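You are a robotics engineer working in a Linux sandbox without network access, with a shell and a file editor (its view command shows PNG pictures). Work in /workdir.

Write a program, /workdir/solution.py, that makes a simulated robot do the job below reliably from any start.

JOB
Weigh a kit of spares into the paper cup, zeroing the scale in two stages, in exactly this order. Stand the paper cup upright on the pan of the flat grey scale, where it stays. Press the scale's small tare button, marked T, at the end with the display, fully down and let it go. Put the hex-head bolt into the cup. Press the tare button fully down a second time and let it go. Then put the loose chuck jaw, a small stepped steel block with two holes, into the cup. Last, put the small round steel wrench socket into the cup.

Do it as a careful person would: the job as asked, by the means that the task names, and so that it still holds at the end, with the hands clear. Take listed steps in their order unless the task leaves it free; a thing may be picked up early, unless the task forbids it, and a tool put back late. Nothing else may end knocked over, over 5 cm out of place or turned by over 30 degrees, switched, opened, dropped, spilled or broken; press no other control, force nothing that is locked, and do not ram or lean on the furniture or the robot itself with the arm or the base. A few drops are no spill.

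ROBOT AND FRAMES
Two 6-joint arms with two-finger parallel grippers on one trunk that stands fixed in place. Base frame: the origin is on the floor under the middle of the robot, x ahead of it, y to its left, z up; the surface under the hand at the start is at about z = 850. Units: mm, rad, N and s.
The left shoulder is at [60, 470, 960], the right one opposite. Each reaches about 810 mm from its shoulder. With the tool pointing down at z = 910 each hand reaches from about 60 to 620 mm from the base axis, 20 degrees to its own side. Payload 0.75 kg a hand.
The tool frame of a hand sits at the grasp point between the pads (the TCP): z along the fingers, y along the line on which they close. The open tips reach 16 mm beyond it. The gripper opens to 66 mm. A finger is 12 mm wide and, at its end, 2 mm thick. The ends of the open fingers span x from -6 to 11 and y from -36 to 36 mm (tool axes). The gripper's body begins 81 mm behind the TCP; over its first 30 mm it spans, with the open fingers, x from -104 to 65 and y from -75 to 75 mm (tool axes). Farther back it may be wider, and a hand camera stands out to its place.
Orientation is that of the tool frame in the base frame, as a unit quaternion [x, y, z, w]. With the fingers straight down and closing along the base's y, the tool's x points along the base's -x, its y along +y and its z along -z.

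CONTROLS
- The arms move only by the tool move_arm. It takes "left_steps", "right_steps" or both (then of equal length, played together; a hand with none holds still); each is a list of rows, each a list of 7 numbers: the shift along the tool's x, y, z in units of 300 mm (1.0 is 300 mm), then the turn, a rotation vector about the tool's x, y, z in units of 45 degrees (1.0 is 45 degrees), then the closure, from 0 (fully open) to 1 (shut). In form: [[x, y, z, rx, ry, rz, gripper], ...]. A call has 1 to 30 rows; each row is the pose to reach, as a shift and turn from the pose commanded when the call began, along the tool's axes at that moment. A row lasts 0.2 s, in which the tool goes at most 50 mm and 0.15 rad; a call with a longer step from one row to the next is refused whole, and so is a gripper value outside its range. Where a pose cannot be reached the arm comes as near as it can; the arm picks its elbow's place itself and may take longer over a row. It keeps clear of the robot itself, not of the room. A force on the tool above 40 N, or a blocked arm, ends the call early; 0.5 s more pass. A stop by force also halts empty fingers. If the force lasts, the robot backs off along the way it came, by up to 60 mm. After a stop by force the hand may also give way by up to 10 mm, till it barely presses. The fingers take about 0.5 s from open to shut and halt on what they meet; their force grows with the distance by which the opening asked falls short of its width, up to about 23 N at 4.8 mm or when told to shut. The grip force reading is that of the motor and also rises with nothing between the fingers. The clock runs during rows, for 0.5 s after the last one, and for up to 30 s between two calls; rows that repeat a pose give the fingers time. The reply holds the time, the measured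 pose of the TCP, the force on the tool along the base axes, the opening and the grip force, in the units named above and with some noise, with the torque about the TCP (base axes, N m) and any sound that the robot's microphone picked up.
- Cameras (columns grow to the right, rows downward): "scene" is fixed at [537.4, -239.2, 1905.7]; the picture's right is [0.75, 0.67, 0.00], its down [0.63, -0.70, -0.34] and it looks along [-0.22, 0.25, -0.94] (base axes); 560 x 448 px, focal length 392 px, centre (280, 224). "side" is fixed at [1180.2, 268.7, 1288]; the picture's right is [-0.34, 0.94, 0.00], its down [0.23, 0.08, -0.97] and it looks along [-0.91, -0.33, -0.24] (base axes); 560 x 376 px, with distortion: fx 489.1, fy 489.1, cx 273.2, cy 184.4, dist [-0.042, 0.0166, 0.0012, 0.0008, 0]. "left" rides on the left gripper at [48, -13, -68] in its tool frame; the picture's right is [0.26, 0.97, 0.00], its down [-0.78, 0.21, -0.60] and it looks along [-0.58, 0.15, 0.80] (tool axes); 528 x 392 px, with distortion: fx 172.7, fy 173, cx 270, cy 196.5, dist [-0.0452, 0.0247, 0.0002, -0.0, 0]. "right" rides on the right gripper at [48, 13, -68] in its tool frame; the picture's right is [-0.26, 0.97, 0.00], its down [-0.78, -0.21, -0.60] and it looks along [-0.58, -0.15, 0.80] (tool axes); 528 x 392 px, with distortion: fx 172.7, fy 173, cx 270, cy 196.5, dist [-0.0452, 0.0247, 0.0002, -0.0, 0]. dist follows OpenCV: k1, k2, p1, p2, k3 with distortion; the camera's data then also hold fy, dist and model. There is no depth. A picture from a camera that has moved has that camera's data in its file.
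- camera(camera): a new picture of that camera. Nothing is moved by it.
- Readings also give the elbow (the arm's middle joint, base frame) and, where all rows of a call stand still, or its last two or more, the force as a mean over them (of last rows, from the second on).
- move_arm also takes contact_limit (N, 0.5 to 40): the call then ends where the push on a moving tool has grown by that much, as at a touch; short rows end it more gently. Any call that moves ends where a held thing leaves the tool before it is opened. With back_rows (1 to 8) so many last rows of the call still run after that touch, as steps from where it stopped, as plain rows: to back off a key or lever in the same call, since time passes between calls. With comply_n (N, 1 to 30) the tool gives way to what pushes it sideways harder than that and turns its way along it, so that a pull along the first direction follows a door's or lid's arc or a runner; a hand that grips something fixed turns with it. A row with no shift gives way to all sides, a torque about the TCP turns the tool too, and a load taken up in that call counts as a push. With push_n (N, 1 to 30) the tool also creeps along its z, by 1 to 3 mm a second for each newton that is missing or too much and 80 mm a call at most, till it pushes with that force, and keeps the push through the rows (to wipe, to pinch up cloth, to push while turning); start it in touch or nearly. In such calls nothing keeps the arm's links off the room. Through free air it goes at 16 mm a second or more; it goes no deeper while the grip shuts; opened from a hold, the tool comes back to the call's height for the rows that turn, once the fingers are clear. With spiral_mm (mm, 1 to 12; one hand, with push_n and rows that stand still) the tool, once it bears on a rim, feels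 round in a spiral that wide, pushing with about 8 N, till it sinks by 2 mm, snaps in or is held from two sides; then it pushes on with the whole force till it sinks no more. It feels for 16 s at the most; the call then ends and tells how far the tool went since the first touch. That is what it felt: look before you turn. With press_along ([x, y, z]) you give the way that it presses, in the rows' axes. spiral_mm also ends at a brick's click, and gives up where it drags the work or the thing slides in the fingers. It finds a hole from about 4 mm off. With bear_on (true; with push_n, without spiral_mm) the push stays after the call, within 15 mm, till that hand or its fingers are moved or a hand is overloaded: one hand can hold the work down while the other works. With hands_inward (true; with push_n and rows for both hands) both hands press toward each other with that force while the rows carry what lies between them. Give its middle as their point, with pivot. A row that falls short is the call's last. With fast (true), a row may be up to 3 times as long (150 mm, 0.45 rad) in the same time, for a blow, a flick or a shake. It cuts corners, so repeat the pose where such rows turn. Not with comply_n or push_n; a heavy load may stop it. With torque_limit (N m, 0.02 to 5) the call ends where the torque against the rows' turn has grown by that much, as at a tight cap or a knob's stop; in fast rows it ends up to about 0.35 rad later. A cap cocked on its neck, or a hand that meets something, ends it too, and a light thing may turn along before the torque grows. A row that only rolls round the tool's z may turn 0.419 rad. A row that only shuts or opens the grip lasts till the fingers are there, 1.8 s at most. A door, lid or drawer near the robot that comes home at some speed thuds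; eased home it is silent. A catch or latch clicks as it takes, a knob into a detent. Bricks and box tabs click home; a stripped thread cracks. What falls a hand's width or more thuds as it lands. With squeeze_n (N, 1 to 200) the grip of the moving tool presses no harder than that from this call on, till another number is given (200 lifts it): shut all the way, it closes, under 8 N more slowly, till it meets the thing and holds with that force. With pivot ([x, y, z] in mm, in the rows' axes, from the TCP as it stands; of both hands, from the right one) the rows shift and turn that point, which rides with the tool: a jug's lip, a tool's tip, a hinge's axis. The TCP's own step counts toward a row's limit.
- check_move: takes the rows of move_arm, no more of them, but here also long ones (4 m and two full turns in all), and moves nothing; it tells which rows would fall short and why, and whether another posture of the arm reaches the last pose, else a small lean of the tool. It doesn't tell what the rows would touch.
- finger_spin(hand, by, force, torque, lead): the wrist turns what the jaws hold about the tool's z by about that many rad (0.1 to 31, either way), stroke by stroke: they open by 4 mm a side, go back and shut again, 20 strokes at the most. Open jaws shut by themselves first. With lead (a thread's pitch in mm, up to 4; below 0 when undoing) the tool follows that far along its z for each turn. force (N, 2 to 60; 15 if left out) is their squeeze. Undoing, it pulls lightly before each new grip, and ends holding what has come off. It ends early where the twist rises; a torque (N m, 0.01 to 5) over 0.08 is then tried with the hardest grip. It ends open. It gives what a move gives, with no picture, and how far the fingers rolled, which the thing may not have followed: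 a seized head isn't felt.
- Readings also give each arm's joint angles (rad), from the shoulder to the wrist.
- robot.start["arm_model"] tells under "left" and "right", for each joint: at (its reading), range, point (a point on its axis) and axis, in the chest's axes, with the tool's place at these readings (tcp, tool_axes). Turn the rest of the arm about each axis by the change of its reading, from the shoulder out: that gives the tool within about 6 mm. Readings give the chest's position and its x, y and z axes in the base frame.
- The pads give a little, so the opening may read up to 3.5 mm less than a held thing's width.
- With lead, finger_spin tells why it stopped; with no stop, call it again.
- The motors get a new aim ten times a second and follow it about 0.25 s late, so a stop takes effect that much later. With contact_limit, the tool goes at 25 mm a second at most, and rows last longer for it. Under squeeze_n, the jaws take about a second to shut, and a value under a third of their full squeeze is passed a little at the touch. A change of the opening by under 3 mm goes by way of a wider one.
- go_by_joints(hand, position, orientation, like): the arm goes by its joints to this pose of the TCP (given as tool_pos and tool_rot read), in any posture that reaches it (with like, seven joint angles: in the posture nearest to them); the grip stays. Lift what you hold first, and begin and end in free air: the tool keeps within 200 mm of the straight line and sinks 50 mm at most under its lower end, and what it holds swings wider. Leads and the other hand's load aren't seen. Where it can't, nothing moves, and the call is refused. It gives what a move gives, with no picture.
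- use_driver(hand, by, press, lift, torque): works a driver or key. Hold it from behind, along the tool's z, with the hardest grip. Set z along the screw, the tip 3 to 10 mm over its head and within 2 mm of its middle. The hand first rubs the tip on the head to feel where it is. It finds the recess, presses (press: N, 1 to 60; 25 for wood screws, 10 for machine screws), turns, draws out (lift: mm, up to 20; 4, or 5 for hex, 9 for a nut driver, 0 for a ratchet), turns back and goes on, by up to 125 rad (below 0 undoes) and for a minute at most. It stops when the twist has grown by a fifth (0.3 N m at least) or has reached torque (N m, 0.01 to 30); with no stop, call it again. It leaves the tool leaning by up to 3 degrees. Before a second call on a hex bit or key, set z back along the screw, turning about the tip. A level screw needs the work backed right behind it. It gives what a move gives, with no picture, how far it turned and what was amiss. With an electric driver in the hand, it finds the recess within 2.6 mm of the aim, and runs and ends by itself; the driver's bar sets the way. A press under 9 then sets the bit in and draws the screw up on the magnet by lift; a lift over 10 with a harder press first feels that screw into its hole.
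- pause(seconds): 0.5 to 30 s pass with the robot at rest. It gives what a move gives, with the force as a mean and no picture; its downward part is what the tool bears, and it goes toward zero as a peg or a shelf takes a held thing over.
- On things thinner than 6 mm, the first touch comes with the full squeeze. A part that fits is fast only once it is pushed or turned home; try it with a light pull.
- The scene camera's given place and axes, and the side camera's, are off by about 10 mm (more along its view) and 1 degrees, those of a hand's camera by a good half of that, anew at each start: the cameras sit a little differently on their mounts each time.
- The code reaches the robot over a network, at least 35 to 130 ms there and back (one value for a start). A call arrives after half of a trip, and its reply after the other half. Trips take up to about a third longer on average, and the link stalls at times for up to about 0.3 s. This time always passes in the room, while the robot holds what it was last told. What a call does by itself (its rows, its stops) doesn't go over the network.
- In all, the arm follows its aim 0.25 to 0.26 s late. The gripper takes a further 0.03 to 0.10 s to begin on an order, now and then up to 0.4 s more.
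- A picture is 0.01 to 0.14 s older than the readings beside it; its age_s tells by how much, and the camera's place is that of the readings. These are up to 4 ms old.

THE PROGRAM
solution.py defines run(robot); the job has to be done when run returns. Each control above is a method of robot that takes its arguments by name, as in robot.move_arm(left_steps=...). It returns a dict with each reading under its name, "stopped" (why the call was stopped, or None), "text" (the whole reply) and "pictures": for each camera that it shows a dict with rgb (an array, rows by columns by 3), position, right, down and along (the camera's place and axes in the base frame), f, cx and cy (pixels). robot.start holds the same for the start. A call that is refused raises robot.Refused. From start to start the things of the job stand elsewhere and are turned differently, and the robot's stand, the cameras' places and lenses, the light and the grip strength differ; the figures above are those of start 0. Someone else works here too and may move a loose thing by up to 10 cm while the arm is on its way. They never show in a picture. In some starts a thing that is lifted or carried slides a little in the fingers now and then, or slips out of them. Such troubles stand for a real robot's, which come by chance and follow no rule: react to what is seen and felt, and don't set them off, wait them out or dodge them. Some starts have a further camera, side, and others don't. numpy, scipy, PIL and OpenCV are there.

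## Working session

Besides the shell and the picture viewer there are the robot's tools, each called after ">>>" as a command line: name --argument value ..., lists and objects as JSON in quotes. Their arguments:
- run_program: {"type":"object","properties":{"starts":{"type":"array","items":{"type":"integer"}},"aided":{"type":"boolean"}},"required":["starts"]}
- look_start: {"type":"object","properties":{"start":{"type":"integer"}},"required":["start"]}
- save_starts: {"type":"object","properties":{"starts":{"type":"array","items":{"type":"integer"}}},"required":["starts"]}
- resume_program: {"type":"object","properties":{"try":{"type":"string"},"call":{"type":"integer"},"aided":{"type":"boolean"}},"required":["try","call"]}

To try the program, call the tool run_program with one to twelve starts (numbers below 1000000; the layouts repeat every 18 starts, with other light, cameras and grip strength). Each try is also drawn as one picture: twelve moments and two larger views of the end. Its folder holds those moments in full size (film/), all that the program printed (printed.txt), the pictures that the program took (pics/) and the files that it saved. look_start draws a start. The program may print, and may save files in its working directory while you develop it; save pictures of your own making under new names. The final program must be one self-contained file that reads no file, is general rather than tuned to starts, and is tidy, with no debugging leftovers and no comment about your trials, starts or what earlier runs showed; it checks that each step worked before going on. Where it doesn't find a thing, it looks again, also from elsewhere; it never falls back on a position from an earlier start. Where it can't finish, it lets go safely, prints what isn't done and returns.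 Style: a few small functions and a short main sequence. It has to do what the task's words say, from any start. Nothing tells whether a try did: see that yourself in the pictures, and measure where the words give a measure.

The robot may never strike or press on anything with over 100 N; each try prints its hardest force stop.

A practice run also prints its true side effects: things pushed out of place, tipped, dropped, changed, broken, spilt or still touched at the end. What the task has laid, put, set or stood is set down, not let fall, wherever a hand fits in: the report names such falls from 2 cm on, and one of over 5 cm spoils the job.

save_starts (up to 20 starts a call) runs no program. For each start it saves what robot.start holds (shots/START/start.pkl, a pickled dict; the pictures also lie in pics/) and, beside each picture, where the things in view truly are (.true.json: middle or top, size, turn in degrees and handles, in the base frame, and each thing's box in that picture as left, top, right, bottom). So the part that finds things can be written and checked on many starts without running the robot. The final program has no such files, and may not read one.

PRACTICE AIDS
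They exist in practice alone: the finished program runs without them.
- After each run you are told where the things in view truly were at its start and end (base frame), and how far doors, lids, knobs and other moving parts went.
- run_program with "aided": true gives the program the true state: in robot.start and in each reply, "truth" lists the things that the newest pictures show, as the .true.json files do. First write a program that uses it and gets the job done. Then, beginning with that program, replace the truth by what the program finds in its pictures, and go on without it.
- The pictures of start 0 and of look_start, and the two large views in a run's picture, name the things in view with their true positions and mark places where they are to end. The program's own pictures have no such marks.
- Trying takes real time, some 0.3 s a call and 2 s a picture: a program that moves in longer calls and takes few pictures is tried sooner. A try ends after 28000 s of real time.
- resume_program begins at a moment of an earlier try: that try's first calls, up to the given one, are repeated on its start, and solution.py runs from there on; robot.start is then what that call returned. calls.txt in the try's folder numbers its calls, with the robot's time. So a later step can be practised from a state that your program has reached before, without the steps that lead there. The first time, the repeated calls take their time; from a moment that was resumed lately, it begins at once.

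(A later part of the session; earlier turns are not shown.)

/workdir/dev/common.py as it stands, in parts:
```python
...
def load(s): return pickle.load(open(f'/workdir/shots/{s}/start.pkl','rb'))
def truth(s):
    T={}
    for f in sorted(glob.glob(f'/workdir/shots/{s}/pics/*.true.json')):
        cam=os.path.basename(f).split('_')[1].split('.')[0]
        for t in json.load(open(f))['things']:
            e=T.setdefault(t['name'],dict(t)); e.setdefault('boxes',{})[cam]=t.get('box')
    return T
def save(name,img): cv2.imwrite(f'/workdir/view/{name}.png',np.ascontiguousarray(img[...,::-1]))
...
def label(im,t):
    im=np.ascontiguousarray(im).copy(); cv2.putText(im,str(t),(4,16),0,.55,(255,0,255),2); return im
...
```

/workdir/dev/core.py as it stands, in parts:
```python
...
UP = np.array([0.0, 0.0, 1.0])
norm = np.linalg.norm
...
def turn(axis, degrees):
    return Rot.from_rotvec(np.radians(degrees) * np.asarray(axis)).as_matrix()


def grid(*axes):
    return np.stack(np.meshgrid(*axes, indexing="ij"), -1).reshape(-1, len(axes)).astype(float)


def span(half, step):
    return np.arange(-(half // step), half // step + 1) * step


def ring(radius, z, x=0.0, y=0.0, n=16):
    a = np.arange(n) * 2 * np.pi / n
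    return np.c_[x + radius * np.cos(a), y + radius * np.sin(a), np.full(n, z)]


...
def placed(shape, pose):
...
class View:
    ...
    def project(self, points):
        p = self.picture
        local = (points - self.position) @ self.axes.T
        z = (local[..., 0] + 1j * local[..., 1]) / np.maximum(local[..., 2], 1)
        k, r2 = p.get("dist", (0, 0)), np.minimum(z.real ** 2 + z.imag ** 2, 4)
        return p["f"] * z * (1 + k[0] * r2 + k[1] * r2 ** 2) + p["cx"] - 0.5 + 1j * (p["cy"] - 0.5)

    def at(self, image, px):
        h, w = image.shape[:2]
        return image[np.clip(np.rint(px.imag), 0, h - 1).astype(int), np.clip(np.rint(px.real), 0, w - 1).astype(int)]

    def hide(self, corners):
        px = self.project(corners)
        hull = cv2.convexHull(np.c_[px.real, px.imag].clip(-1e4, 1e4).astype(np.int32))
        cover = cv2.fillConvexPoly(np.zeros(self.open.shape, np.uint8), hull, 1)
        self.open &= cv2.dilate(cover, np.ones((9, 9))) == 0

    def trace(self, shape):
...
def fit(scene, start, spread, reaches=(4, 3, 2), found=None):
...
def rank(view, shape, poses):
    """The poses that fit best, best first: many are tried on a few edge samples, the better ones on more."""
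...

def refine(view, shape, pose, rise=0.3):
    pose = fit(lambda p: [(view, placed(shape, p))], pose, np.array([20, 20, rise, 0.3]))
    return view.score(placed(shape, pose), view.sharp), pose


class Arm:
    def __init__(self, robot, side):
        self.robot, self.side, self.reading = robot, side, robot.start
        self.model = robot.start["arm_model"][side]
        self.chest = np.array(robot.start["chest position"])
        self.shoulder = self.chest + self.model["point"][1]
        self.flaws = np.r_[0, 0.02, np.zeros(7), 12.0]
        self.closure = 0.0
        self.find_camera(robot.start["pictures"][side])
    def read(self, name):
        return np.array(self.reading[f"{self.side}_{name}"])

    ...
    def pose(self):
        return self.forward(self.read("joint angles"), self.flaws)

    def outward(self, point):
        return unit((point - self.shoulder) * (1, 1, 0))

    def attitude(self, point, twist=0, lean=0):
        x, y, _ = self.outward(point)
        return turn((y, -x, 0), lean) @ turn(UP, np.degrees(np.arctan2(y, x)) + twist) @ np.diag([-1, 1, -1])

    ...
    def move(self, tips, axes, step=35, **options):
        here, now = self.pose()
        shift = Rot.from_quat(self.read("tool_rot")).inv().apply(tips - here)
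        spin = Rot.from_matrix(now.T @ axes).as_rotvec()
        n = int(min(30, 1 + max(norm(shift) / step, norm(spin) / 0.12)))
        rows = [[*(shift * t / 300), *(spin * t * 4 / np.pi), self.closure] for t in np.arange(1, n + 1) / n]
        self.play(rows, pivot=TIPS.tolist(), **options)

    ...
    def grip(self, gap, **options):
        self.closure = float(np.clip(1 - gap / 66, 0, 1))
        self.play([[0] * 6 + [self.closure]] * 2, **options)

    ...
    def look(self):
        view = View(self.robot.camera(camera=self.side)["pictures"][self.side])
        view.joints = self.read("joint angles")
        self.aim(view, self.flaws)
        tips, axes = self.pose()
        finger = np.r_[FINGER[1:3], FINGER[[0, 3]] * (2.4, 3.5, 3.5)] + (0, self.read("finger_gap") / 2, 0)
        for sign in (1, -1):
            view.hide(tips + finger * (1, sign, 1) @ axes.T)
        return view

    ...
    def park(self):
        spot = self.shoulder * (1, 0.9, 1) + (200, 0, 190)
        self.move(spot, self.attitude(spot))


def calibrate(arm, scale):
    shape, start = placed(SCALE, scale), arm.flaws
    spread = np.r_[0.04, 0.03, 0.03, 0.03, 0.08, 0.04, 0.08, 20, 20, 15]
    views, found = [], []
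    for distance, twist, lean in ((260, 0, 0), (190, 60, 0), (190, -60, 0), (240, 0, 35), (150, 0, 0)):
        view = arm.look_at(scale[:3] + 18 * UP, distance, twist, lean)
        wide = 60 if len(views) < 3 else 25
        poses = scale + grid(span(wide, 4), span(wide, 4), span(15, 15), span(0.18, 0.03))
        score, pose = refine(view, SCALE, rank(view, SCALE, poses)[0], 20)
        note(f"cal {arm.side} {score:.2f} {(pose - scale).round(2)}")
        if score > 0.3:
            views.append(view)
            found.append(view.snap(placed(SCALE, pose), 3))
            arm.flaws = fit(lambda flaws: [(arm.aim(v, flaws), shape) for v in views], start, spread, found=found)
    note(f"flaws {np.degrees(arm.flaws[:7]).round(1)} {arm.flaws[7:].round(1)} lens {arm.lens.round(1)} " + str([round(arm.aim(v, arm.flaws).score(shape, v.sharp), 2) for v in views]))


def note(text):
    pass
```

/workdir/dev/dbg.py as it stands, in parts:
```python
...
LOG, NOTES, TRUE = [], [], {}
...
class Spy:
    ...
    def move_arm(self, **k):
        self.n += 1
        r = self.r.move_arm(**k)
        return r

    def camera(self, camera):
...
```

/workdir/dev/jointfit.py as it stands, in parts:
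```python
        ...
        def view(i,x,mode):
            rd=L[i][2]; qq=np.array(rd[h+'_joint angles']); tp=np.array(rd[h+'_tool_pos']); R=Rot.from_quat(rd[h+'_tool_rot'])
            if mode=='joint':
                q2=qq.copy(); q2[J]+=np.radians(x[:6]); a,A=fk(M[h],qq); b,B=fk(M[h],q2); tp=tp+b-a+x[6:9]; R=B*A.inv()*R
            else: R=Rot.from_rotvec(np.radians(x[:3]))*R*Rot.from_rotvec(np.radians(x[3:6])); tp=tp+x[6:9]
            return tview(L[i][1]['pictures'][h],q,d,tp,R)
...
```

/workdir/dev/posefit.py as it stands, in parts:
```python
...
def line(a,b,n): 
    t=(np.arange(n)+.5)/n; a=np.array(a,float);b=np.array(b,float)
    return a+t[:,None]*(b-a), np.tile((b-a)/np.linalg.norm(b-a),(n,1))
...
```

View /workdir/view/a.png

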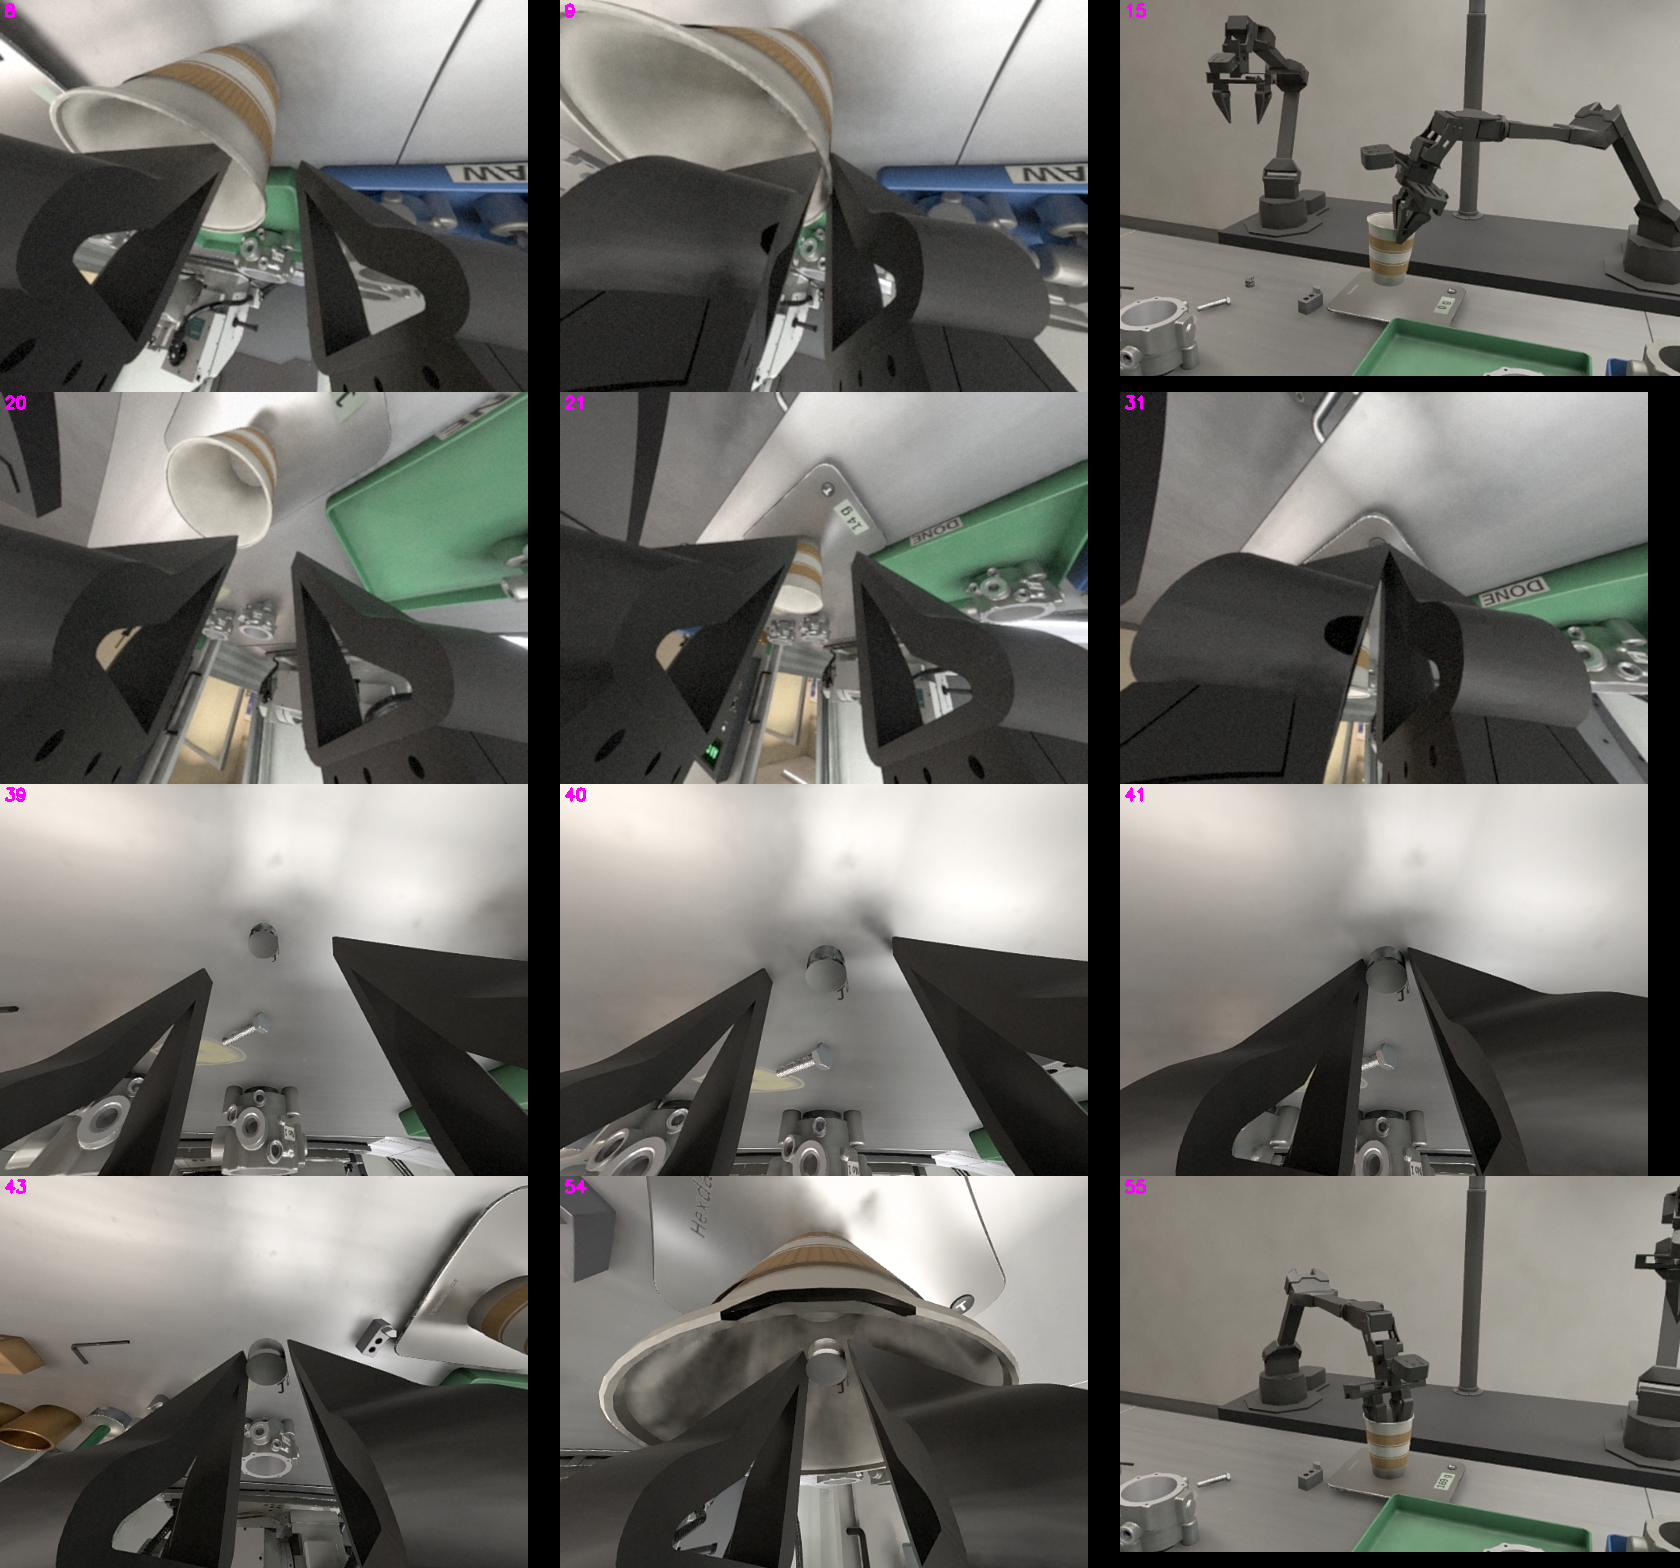

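```bash
cd /workdir; cat > solution.py <<'E'
def run(robot):
    print([k for k in robot.start])
    def t():
        for x in robot.camera(camera='right')['truth']:
            if x['name'] in ('socket','paper cup'): print(x['name'],x['centre'],x['tilt'],x['foot_top_z'])
    t()
    r=robot.move_arm(right_steps=[[0,0,0,0,0,0,.58]]*4)
    print(r['text'][-200:]); t()
    r=robot.move_arm(right_steps=[[0,0,-i*15/300,0,0,0,.58] for i in range(1,9)])
    t()
E
```

```text
(no output)
```

>>> resume_program --try "005_start0" --call 111 --aided true

```text
start 0: the program ran to its end; ended at 105 s after 5 calls; force stops 0; side effects: none; picture: runs/006_start0/film.png
truly, at the start (base frame, mm): paper cup middle [423.0, 288.0, 906.0], turned -170.0 degrees; parts scale pan top [416.0, -18.0, 868.0], turned -180.0 degrees; parts scale tare button middle [361.0, 86.0, 869.0], slid to -0.0 (shut 0.0, open 2.0); bolt middle [542.0, -310.0, 859.0], turned -40.0 degrees; spare chuck jaw middle [479.0, -144.0, 868.0], turned -12.0 degrees; socket middle [444.0, -303.0, 864.0], turned 167.0 degrees; parts scale middle [416.0, 0.0, 859.0], turned -180.0 degrees
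truly, at the end (base frame, mm): paper cup middle [417.0, -17.0, 924.0], turned 147.0 degrees; parts scale pan top [416.0, -18.0, 868.0], turned 180.0 degrees; parts scale tare button middle [361.0, 86.0, 869.0], slid to -0.0 (shut 0.0, open 2.0); bolt middle [542.0, -310.0, 859.0], turned -40.0 degrees; spare chuck jaw middle [479.0, -144.0, 868.0], turned -12.0 degrees; socket middle [430.0, -10.0, 887.0], turned -164.0 degrees; parts scale middle [416.0, 0.0, 859.0], turned 180.0 degrees; left table drawer middle [432.0, 140.0, 726.0], slid to 0.0 (shut 0.0, open 320.0); parts tray middle [653.0, 175.0, 867.0], turned -90.0 degrees; raw casting middle [581.0, 427.0, 898.0], turned -87.0 degrees; machined pump housing middle [713.0, -271.0, 894.0], turned -84.0 degrees; red-marked casting middle [580.0, 564.0, 898.0], turned -92.0 degrees; machined pump housing middle [711.0, 244.0, 898.0], turned -87.0 degrees
truly, parts that move: parts scale tare button slides from 0 (shut) to 2 (open) mm: -0 at the start, -0 to 2 on the way, -0 at the end; left table drawer slides from 0 (shut) to 320 (open) mm: 0 at the start, 0 to 0 on the way, 0 at the end; right table drawer slides from 0 (shut) to 320 (open) mm: 0 at the start, 0 to 0 on the way, 0 at the end
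['stopped', 'text', 'clock', 'left_tool_pos', 'left_tool_rot', 'left_wrist_force', 'left_moment', 'left_finger_gap', 'left_grasp_force', 'left_joint angles', 'left_elbow', 'right_tool_pos', 'right_tool_rot', 'right_wrist_force', 'right_moment', 'right_finger_gap', 'right_grasp_force', 'right_joint angles', 'right_elbow', "right joints allow a turn about the tool's z of", 'chest position', 'chest axes', 'truth', 'pictures', 'arm_model']
paper cup [417.0, -17.0, 924.0] 0 [868.0, 980.0]
socket [420.0, -16.0, 971.0] 14 [953.0, 989.0]
ight_elbow: [206.9, -294.0, 1162.1]
right joints allow a turn about the tool's z of: [2.967, -2.967]
chest position: [-0.0, -0.0, 960.0]
chest axes: [[1.0, 0.0, 0.0], [0.0, 1.0, 0.0], [0.0, 0.0, 1.0]]
paper cup [417.0, -17.0, 924.0] 0 [868.0, 980.0]
socket [430.0, -10.0, 887.0] 0 [873.0, 901.0]
paper cup [417.0, -17.0, 924.0] 0 [868.0, 980.0]
socket [430.0, -10.0, 887.0] 0 [873.0, 901.0]
```

```bash
cd /workdir/dev; cat > t3.py <<'E'
from common import *
ims=[]
for s in range(18):
    T=truth(s); sc=np.array(T['parts scale']['centre'][:2]); im=np.full((380,560,3),255,np.uint8)
    f=lambda p:(int(280-(p[1]-sc[1]+0)*.6),int(260-(p[0]-sc[0])*.6))
    def box(c,sz,yaw,col):
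        R=np.array([[np.cos(yaw),-np.sin(yaw)],[np.sin(yaw),np.cos(yaw)]]); P=[f(c+R@(np.array(k)*sz/2)) for k in((1,1),(1,-1),(-1,-1),(-1,1))]; cv2.polylines(im,[np.array(P)],True,col,2)
    box(sc,np.array([170,220]),0,(0,0,0)); cv2.circle(im,f(sc+[0,-18]),27,(255,128,0),1)
    for c in ((297,-271),(277,-450)): cv2.circle(im,f(sc+c),38,(128,128,128),1)
    cv2.line(im,f(sc+[-134,500]),f(sc+[-134,-500]),(0,0,0))
    out=[]
    for n,col in (('bolt',(255,0,0)),('spare chuck jaw',(0,150,0)),('socket',(0,0,255))):
        if n in T:
            t=T[n]; box(np.array(t['centre'][:2]),np.array(t['size'][:2]),np.radians(t['yaw']),col); out.append((np.linalg.norm(t['centre'][:2]-sc+[0,18]),np.linalg.norm(np.array(t['centre'][:2])-[60,-470])))
    c=np.array(T['paper cup']['centre'][:2]); cv2.circle(im,f(c),27,(255,128,0),2); pan=sc+[0,-18]
    print(s,'cupL %.0f cupR %.0f panL %.0f panR %.0f'%tuple(np.linalg.norm(a-b) for a in (c,pan) for b in ([60,470],[60,-470])),np.round(out).tolist())
    ims.append(cv2.resize(label(im,s),None,fx=.75,fy=.75,interpolation=cv2.INTER_AREA))
save('a',grid(ims,4))
E
python3 t3.py
cat > exp2.py <<'E'


def true(robot, name, say=True):
    robot.camera(camera="scene")
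    LOG.pop()
    t = TRUE[name]
    return t


@logged
def run(robot):
    L, R = Arm(robot, "left"), Arm(robot, "right")
    L.park(); R.park()
    scale = np.r_[true(robot, "parts scale")["centre"][:2], 850, 0]
    calibrate(L, scale)
    first = True
    for lean, roll, depth in [(0, 0, 16), (0, 4, 16), (0, 8, 16), (0, 12, 16), (0, 4, 24), (0, 8, 24), (22, 4, 16), (22, 8, 16), (42, 0, 14), (42, 4, 14), (42, 8, 14), (42, 12, 14), (42, 4, 20), (42, 8, 20), (42, 8, 9)]:
        t0 = true(robot, "paper cup"); c = np.r_[t0["centre"][:2], 850 + 112]
        A = L.attitude(c, 0, lean); side = A[:, 1]
        A = turn(L.outward(c), -roll) @ A
        p = c + side * 42 - depth / 2 * UP + A[:, 2] * depth / 2 / np.cos(np.radians(lean))
        if first:
            L.move(p + 110 * UP, A); L.grip(26); first = False
        for h in (60, 35, 10, 0):
            L.move(p + h * UP, A)
        e = L.pose()[0] - p
        L.grip(0)
        for h in (25, 25):
            L.move(p + h * UP, A)
        t = true(robot, "paper cup"); d = np.array(t["centre"]) - t0["centre"]
        note(f"RES {lean} {roll} {depth}: gap {L.read('finger_gap')} tilt {t['tilt']} yaw {t['yaw'] - t0['yaw']} out {d @ L.outward(c):.0f} side {d @ side:.0f} up {d[2] - (L.pose()[0] - p - e)[2]:.0f} err out {e @ L.outward(c):.0f} side {e @ side:.0f} up {e[2]:.0f}")
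        L.look()
        for h in (10, 0):
            L.move(p + h * UP, A)
        L.grip(26)
        L.move(p + 80 * UP, A)
    print("\n".join(n for n in NOTES if n.startswith("RES")))
E
cat core.py dbg.py exp2.py > ../solution.py
```

```text
0 cupL 406 cupR 840 panL 604 panR 575 [[318.0, 508.0], [141.0, 531.0], [286.0, 419.0]]
1 cupL 327 cupR 915 panL 494 panR 631 [[312.0, 410.0], [167.0, 467.0], [152.0, 573.0]]
2 cupL 453 cupR 695 panL 738 panR 500 [[168.0, 413.0], [164.0, 337.0], [195.0, 339.0]]
3 cupL 311 cupR 855 panL 538 panR 591 [[288.0, 571.0], [170.0, 435.0], [269.0, 454.0]]
4 cupL 439 cupR 780 panL 606 panR 578 [[315.0, 429.0], [142.0, 445.0], [235.0, 481.0]]
5 cupL 353 cupR 714 panL 568 panR 537 [[318.0, 395.0], [196.0, 344.0], [173.0, 455.0]]
6 cupL 538 cupR 726 panL 718 panR 515 [[320.0, 387.0], [262.0, 313.0], [289.0, 257.0]]
7 cupL 392 cupR 681 panL 620 panR 541 [[174.0, 392.0], [248.0, 350.0], [343.0, 220.0]]
8 cupL 369 cupR 822 panL 614 panR 547 [[187.0, 559.0], [159.0, 400.0], [223.0, 346.0]]
9 cupL 358 cupR 760 panL 534 panR 587 [[237.0, 531.0], [263.0, 344.0], [125.0, 486.0]]
10 cupL 441 cupR 813 panL 678 panR 549 [[313.0, 426.0], [202.0, 352.0], [228.0, 443.0]]
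11 cupL 383 cupR 883 panL 563 panR 614 [[182.0, 559.0], [191.0, 448.0], [162.0, 459.0]]
12 cupL 296 cupR 883 panL 532 panR 586 [[208.0, 575.0], [190.0, 402.0], [271.0, 352.0]]
13 cupL 357 cupR 850 panL 571 panR 621 [[147.0, 505.0], [216.0, 485.0], [244.0, 417.0]]
14 cupL 383 cupR 713 panL 603 panR 558 [[241.0, 494.0], [269.0, 319.0], [303.0, 353.0]]
15 cupL 395 cupR 741 panL 585 panR 555 [[172.0, 594.0], [216.0, 370.0], [310.0, 420.0]]
16 cupL 419 cupR 738 panL 619 panR 506 [[167.0, 458.0], [196.0, 342.0], [220.0, 449.0]]
17 cupL 380 cupR 725 panL 581 panR 551 [[306.0, 450.0], [176.0, 383.0], [314.0, 285.0]]
```

View /workdir/view/a.png

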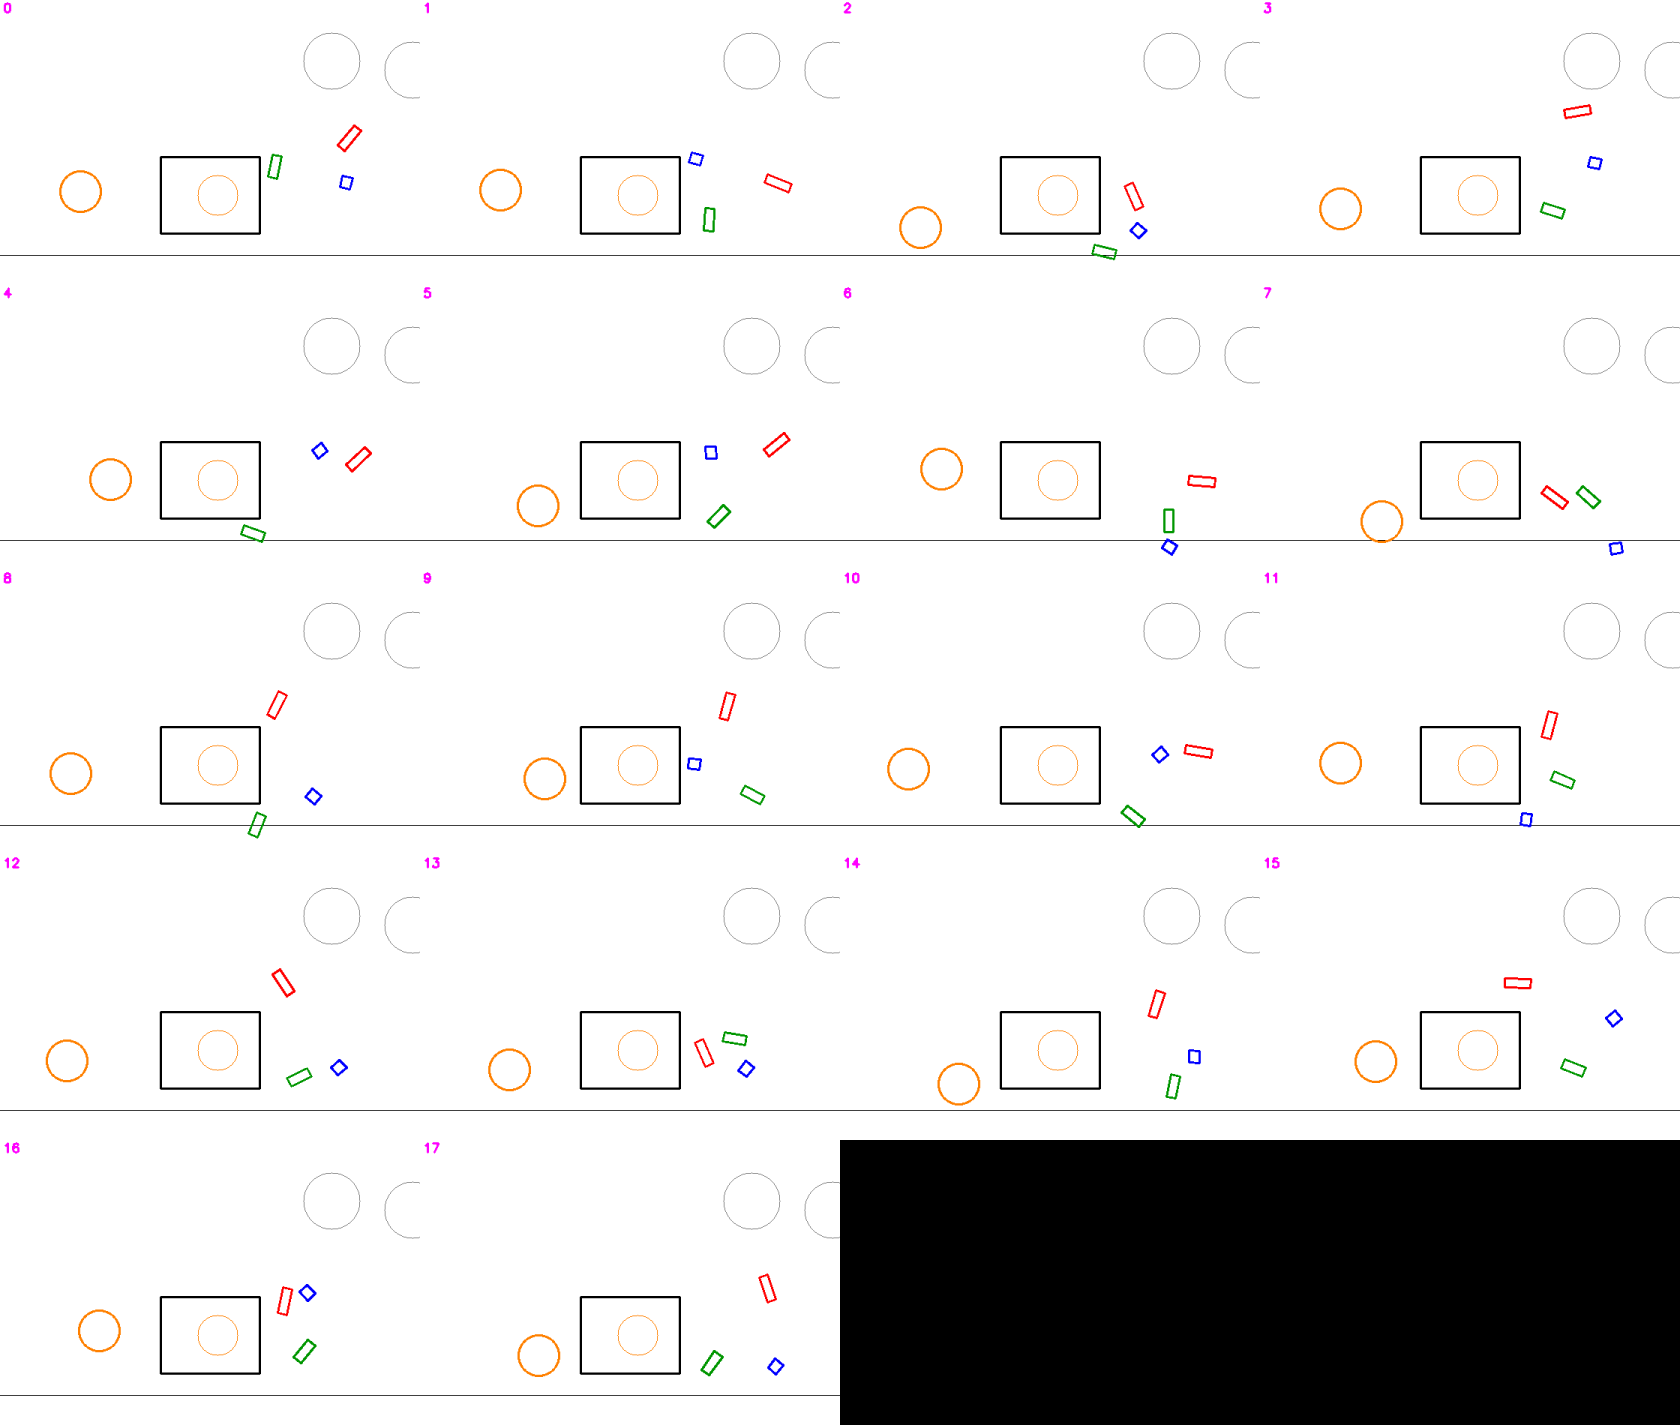

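>>> run_program --starts '[2,6]' --aided true

```text
start 2: the program ran to its end; ended at 190 s after 225 calls; force stops 0; side effects: none; picture: runs/007_start2/film.png
truly, at the start (base frame, mm): paper cup middle [378.0, 148.0, 906.0], turned 12.0 degrees; parts scale pan top [450.0, -157.0, 868.0], turned 180.0 degrees; parts scale tare button middle [395.0, -53.0, 869.0], slid to -0.0 (shut 0.0, open 2.0); bolt middle [447.0, -325.0, 859.0], turned -156.0 degrees; spare chuck jaw middle [323.0, -260.0, 868.0], turned -104.0 degrees; socket middle [371.0, -335.0, 864.0], turned -131.0 degrees; parts scale middle [450.0, -139.0, 859.0], turned 180.0 degrees; red-marked casting middle [614.0, 425.0, 898.0], turned -92.0 degrees
truly, at the end (base frame, mm): paper cup middle [407.0, 193.0, 906.0], turned -62.0 degrees; parts scale pan top [450.0, -157.0, 868.0], turned 180.0 degrees; parts scale tare button middle [395.0, -53.0, 869.0], slid to -0.0 (shut 0.0, open 2.0); bolt middle [447.0, -325.0, 859.0], turned -156.0 degrees; spare chuck jaw middle [323.0, -260.0, 868.0], turned -104.0 degrees; socket middle [371.0, -335.0, 864.0], turned -131.0 degrees; raw casting middle [615.0, 288.0, 898.0], turned -87.0 degrees; red-marked casting middle [614.0, 425.0, 898.0], turned -92.0 degrees; parts tray middle [687.0, 356.0, 867.0], turned -90.0 degrees; raw casting middle [745.0, 285.0, 898.0], turned -94.0 degrees; left table drawer middle [432.0, 40.0, 726.0], slid to 0.0 (shut 0.0, open 320.0); parts tray middle [687.0, 36.0, 867.0], turned -90.0 degrees; machined pump housing middle [745.0, 105.0, 898.0], turned -87.0 degrees; raw casting middle [747.0, 425.0, 898.0], turned -88.0 degrees; parts scale middle [450.0, -139.0, 859.0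], turned 180.0 degrees
truly, parts that move: parts scale tare button slides from 0 (shut) to 2 (open) mm: -0 at the start, -0 to -0 on the way, -0 at the end; left table drawer slides from 0 (shut) to 320 (open) mm: 0 at the start, 0 to 0 on the way, 0 at the end
RES 0 0 16: gap 1.9 tilt 7 yaw -7.0 out -5 side 8 up -3 err out 0 side -1 up 7
RES 0 4 16: gap 2.2 tilt 3 yaw -1.0 out -3 side 2 up -1 err out 1 side 0 up 11
RES 0 8 16: gap 2.3 tilt 2 yaw -1.0 out -3 side -1 up 3 err out 1 side 2 up 10
RES 0 12 16: gap 2.8 tilt 5 yaw -2.0 out -4 side -1 up 4 err out -1 side 1 up -2
RES 0 4 24: gap 3.0 tilt 3 yaw -3.0 out -3 side 4 up -1 err out 1 side -2 up 5
RES 0 8 24: gap 3.3 tilt 1 yaw -6.0 out -4 side 0 up 2 err out -0 side 1 up -0
RES 22 4 16: gap 3.4 tilt 4 yaw -5.0 out -6 side 3 up -2 err out 1 side -0 up 0
RES 22 8 16: gap 2.3 tilt 4 yaw -7.0 out -3 side -1 up 4 err out -1 side 0 up -1
RES 42 0 14: gap 4.3 tilt 5 yaw -10.0 out -7 side 5 up -2 err out 0 side -2 up -2
RES 42 4 14: gap 4.6 tilt 6 yaw -9.0 out -8 side 6 up -2 err out 1 side -1 up -0
RES 42 8 14: gap 3.2 tilt 5 yaw -9.0 out -7 side 1 up 5 err out 1 side 0 up 2
RES 42 12 14: gap 2.9 tilt 9 yaw -6.0 out -9 side -5 up 6 err out 1 side 2 up 1
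RES 42 4 20: gap 5.2 tilt 5 yaw -7.0 out -8 side 5 up 1 err out 1 side -2 up 1
RES 42 8 20: gap 5.7 tilt 5 yaw -7.0 out -9 side 2 up 5 err out 1 side 1 up 0
RES 42 8 9: gap 4.0 tilt 4 yaw -10.0 out -7 side 2 up -0 err out -1 side 1 up -1

start 6: the program ran to its end; ended at 181 s after 225 calls; force stops 0; side effects: none; picture: runs/007_start6/film.png
truly, at the start (base frame, mm): paper cup middle [474.0, 126.0, 906.0], turned -66.0 degrees; parts scale pan top [450.0, -133.0, 868.0], turned 180.0 degrees; parts scale tare button middle [395.0, -29.0, 869.0], slid to -0.0 (shut 0.0, open 2.0); bolt middle [447.0, -453.0, 859.0], turned -95.0 degrees; spare chuck jaw middle [360.0, -379.0, 868.0], turned 180.0 degrees; socket middle [301.0, -381.0, 864.0], turned 57.0 degrees; parts scale middle [450.0, -115.0, 859.0], turned 180.0 degrees; red-marked casting middle [614.0, 449.0, 898.0], turned -92.0 degrees; raw casting middle [615.0, 312.0, 898.0], turned -87.0 degrees
truly, at the end (base frame, mm): paper cup middle [464.0, 108.0, 906.0], turned 169.0 degrees; parts scale pan top [450.0, -133.0, 868.0], turned 180.0 degrees; parts scale tare button middle [395.0, -29.0, 869.0], slid to -0.0 (shut 0.0, open 2.0); bolt middle [447.0, -453.0, 859.0], turned -95.0 degrees; spare chuck jaw middle [360.0, -379.0, 868.0], turned 180.0 degrees; socket middle [301.0, -381.0, 864.0], turned 57.0 degrees; raw casting middle [615.0, 312.0, 898.0], turned -87.0 degrees; parts tray middle [687.0, 60.0, 867.0], turned -90.0 degrees; machined pump housing middle [745.0, 129.0, 898.0], turned -87.0 degrees; left table drawer middle [432.0, 90.0, 726.0], slid to 0.0 (shut 0.0, open 320.0); parts scale middle [450.0, -115.0, 859.0], turned 180.0 degrees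; raw casting middle [745.0, 309.0, 898.0], turned -94.0 degrees; parts tray middle [687.0, 380.0, 867.0], turned -90.0 degrees; red-marked casting middle [614.0, 449.0, 898.0], turned -92.0 degrees; raw casting middle [747.0, 449.0, 898.0], turned -88.0 degrees
truly, parts that move: parts scale tare button slides from 0 (shut) to 2 (open) mm: -0 at the start, -0 to -0 on the way, -0 at the end; left table drawer slides from 0 (shut) to 320 (open) mm: 0 at the start, 0 to 0 on the way, 0 at the end
RES 0 0 16: gap 3.0 tilt 7 yaw -7.0 out -5 side 4 up -3 err out 0 side 0 up 6
RES 0 4 16: gap 3.2 tilt 4 yaw -11.0 out -8 side 2 up -2 err out -0 side 1 up 3
RES 0 8 16: gap 1.9 tilt 2 yaw -10.0 out -6 side 1 up 1 err out -1 side 1 up -1
RES 0 12 16: gap 3.0 tilt 5 yaw -7.0 out -5 side -5 up 4 err out -0 side 1 up 5
RES 0 4 24: gap 3.2 tilt 4 yaw -8.0 out -7 side 1 up -2 err out 0 side -0 up 10
RES 0 8 24: gap 1.9 tilt 2 yaw -12.0 out -7 side -2 up 1 err out -1 side 1 up 5
RES 22 4 16: gap 2.7 tilt 1 yaw -4.0 out -3 side -4 up 2 err out -0 side 1 up 6
RES 22 8 16: gap 3.5 tilt 3 yaw -7.0 out -4 side -5 up 4 err out -1 side 3 up -3
RES 42 0 14: gap 5.4 tilt 7 yaw -14.0 out -7 side 5 up -3 err out -1 side -1 up -1
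RES 42 4 14: gap 3.0 tilt 8 yaw -12.0 out -2 side -3 up 2 err out -1 side -0 up -1
RES 42 8 14: gap 4.3 tilt 6 yaw -11.0 out -6 side -7 up 3 err out -0 side 2 up 0
RES 42 12 14: gap 5.4 tilt 6 yaw -15.0 out -9 side -6 up 5 err out -1 side 2 up -1
RES 42 4 20: gap 4.9 tilt 6 yaw -8.0 out -6 side 0 up -1 err out 0 side 1 up 1
RES 42 8 20: gap 5.9 tilt 6 yaw -9.0 out -7 side -4 up 8 err out 1 side 2 up 2
RES 42 8 9: gap 4.6 tilt 4 yaw 346.0 out -8 side -3 up 3 err out -0 side -1 up -1
```

```bash
cd /workdir; ls runs dev; grep -h "^cal\|^flaws\|^real" runs/007_start*/notes.txt | cut -c1-150; grep -h '!!' runs/007_start*/notes.txt | sort | uniq -c | head
```

```text
dev:
base.py
cal_0_left.pkl
cal_0_right.pkl
cal_3_left.pkl
cal_3_right.pkl
cal_5_left.pkl
cal_5_right.pkl
common.py
core.py
dbg.py
exp1.py
exp2.py
fingerfit.py
geom.py
geom2.py
jointfit.py
kin.py
lag.py
posefit.py
poses.pkl
show.py
t1.py
t2.py
t3.py
tips.py
vis.py

runs:
002_start0
003_start0
003_start3
003_start5
004_start17
005_start0
005_start2
006_start0
007_start2
007_start6
cal left 0.83 [ 6.83 13.14 -8.76 -0.  ]
cal left 0.88 [-0.25 -0.89 -0.19  0.01]
cal left 0.86 [ 2.64  1.05 -0.71  0.  ]
cal left 0.82 [ 0.77  0.69 -1.65  0.  ]
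cal left 0.79 [ 0.4   1.36 -0.87  0.01]
flaws [-0.2  1.3 -0.  -1.6  1.8 -0.2 -0.2] [-1.4  1.7  8.9] lens [ 41.5 -21.8 -92.5] [np.float64(0.86), np.float64(0.83), np.float64(0.83), np.float64
real 393 cpu 6
cal left 0.63 [  2.82  28.36 -15.3   -0.05]
cal left 0.74 [-2.62 -3.27 -0.22 -0.01]
cal left 0.70 [ 4.12 -1.14  0.04  0.  ]
cal left 0.69 [ 6.4  -1.9   2.36  0.01]
cal left 0.72 [ 0.47  3.1  -0.93  0.  ]
flaws [ 0.6  1.8 -0.   0.5  1.8 -4.6  3.4] [ 1.9  9.5 26.3] lens [ 37.   -7.6 -84.5] [np.float64(0.75), np.float64(0.54), np.float64(0.62), np.float64
real 373 cpu 6
      1     !! None ['left hand out of reach, approached as far as the arm can: row 6 (row 6: the arm is stretched; short by 23.0 mm and 0.052 rad)']
```

```bash
cd /workdir/dev; python3 - <<'E'
s=open('core.py').read()
s=s.replace('''    def hide(self, corners):
        px = self.project(corners)
        hull = cv2.convexHull(np.c_[px.real, px.imag].clip(-1e4, 1e4).astype(np.int32))
        cover = cv2.fillConvexPoly(np.zeros(self.open.shape, np.uint8), hull, 1)
        self.open &= cv2.dilate(cover, np.ones((9, 9))) == 0
''','''    def away_from(self, points):
        """Each pixel's distance from the picture of the points' convex hull."""
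        px = self.project(points)
        hull = cv2.convexHull(np.c_[px.real, px.imag].round().clip(-1e4, 1e4).astype(np.int32))
        return cv2.distanceTransform(cv2.fillConvexPoly(np.ones(self.open.shape, np.uint8), hull, 0), cv2.DIST_L2, 3)

    def clutter(self, shape):
        away = self.away_from(shape[:, 0])
        band = (away > 3) & (away < 9) & self.open
        return abs(self.sharp[band]).sum() / (band.sum() + 1)
''')
s=s.replace("view.hide(tips + finger * (1, sign, 1) @ axes.T)","view.open &= view.away_from(tips + finger * (1, sign, 1) @ axes.T) > 4")
s=s.replace('''class Arm:''','''def sightings(view, shape, round_, centre, half, level):
    """Where within half (mm) of centre the shape may stand: (score, pose), best first."""
    step = 2 * norm(view.position - centre[:3]) / view.picture["f"]
    radius = norm(shape[:, 0, :2], axis=1).max()
    spots = grid(centre[0] + span(half[0], step), centre[1] + span(half[1], step), 0, 0)
    spots[:, 2] = level(spots)
    px = view.project(placed(shape[::len(shape) // 12], spots)[:, :, 0])
    keep = view.at(view.open, px).mean(1) > 0.4
    if radius < 35:
        px = view.project(spots[:, None, :3] + np.r_[ring(10, 10, n=8), ring(5, 20, n=4)])
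        keep &= abs(view.at(view.soft, px)).mean(1) > 0.1
    yaws = [0] if round_ else np.arange(0, 2 * np.pi, 1.3 * step / radius)
    poses = rank(view, shape, (spots[keep, None] + grid(0, 0, 0, yaws)).reshape(-1, 4))
    found = []
    while len(poses) and len(found) < 12:
        score, pose = refine(view, shape, poses[0])
        found.append((score - view.clutter(placed(shape, pose)), pose, score))
        poses = poses[norm(poses[:, :2] - poses[0, :2], axis=1) > 3 * step]
    return sorted(found, key=lambda f: -f[0])


class Arm:''')
s=s.replace("def refine(view, shape, pose, rise=0.3):\n    pose = fit(lambda p: [(view, placed(shape, p))], pose, np.array([20, 20, rise, 0.3]))","def refine(view, shape, pose, rise=0.3, reaches=(3, 2)):\n    pose = fit(lambda p: [(view, placed(shape, p))], pose, np.array([20, 20, rise, 0.3]), reaches)")
s=s.replace("poses)[0], 20)","poses)[0], 20, (4, 3, 2))")
open('core.py','w').write(s)
E
cat > t4.py <<'E'
from common import *
import core as C, time
for s in range(20):
    d=load(s); T=truth(s); v=C.View(d['pictures']['scene']); out=f'{s:2d}'
    t=time.time()
    f=C.sightings(v,C.SCALE,False,np.array([420,0,850.]),(200,350),lambda p:850); sc=f[0][1]
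    tr=np.array(T['parts scale']['centre'][:2]); off=sc[:2]-tr
    oth=[g for g in f if np.linalg.norm(g[1][:2]-sc[:2])>40]
    out+=f' scale {f[0][0]:.2f}/{f[0][2]:.2f} {off.round()} {np.degrees((sc[3]+3)%(2*np.pi)-3):.1f} oth {oth[0][0] if oth else 0:.2f} t{time.time()-t:.0f}'
    for n,sh,r in (('paper cup',C.CUP,True),('bolt',C.BOLT,False),('spare chuck jaw',C.JAW,False),('socket',C.SOCKET,True)):
        if n not in T: continue
        t=time.time(); f=C.sightings(v,sh,r,np.array([420,0,850.]),(250,600),lambda p:850); tr=np.array(T[n]['centre'][:2])+off
        g=[x for x in f if np.linalg.norm(x[1][:2]-tr)<20]; b=[x for x in f if np.linalg.norm(x[1][:2]-tr)>=20]
        out+=f' | {n[-4:]} {g[0][0] if g else -1:.2f}/{g[0][2] if g else -1:.2f} bad {b[0][0] if b else -1:.2f}/{b[0][2] if b else -1:.2f} t{time.time()-t:.0f}'
    print(out,flush=True)
E
timeout 560 python3 t4.py
```

```text
 0 scale 0.53/0.78 [ 1. -4.] 0.3 oth 0.10 t15 |  cup 0.62/0.90 bad -0.09/0.47 t1 | bolt -1.00/-1.00 bad 0.06/0.47 t7 |  jaw -1.00/-1.00 bad 0.05/0.37 t5 | cket -1.00/-1.00 bad 0.38/0.92 t0
 1 scale 0.54/0.93 [ -0. -14.] 0.0 oth -0.08 t32 |  cup 0.52/0.92 bad 0.07/0.61 t1 | bolt -1.00/-1.00 bad -0.03/0.45 t14 |  jaw 0.05/0.58 bad 0.09/0.35 t10 | cket -1.00/-1.00 bad 0.31/0.93 t1
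 2 scale 0.64/0.90 [-9. -9.] 1.4 oth -0.01 t32 |  cup 0.60/0.73 bad 0.05/0.37 t2 | bolt -1.00/-1.00 bad 0.14/0.51 t12 |  jaw 0.40/0.64 bad -0.02/0.46 t9 | cket 0.56/0.68 bad 0.39/0.94 t1
 3 scale 0.59/0.94 [14.  0.] -0.4 oth 0.02 t38 |  cup 0.57/0.87 bad -0.02/0.63 t2 | bolt -1.00/-1.00 bad 0.11/0.40 t15 |  jaw 0.46/0.64 bad 0.17/0.35 t11 | cket 0.43/0.54 bad 0.39/0.91 t1
 4 scale 0.64/0.94 [ 18. -12.] -0.2 oth 0.06 t42 |  cup 0.61/0.93 bad 0.29/0.39 t2 | bolt -1.00/-1.00 bad 0.18/0.45 t18 |  jaw 0.06/0.64 bad -0.06/0.43 t12 | cket 0.69/0.84 bad 0.41/0.94 t1
 5 scale 0.39/0.91 [-26. -12.] -0.7 oth 0.01 t24 |  cup -1.00/-1.00 bad 0.05/0.68 t1 | bolt -1.00/-1.00 bad 0.02/0.47 t13 |  jaw -1.00/-1.00 bad 0.15/0.37 t9 | cket -1.00/-1.00 bad 0.19/0.97 t0
 6 scale 0.53/0.83 [14. -4.] 1.1 oth 0.05 t18 |  cup 0.52/0.84 bad -0.01/0.81 t2 | bolt -1.00/-1.00 bad 0.23/0.59 t13 |  jaw -1.00/-1.00 bad 0.18/0.38 t7 | cket 0.17/0.74 bad 0.37/0.89 t1
 7 scale 0.58/0.79 [-32. -33.] -0.3 oth 0.07 t33 |  cup 0.68/0.85 bad 0.13/0.46 t2 | bolt -1.00/-1.00 bad 0.27/0.55 t12 |  jaw 0.43/0.55 bad -0.19/0.42 t8 | cket 0.40/0.81 bad 0.06/0.45 t1
 8 scale 0.62/0.87 [ -3. -20.] 0.2 oth 0.02 t41 |  cup 0.46/0.80 bad 0.25/0.73 t2 | bolt -1.00/-1.00 bad 0.09/0.51 t13 |  jaw 0.18/0.63 bad 0.02/0.42 t9 | cket 0.49/0.89 bad 0.43/0.48 t0
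 9 scale 0.37/0.77 [ 4. 25.] -0.7 oth 0.07 t25 |  cup -1.00/-1.00 bad 0.21/0.63 t1 | bolt -1.00/-1.00 bad 0.04/0.54 t9 |  jaw -1.00/-1.00 bad -0.06/0.36 t7 | cket -1.00/-1.00 bad 0.24/0.93 t1
```

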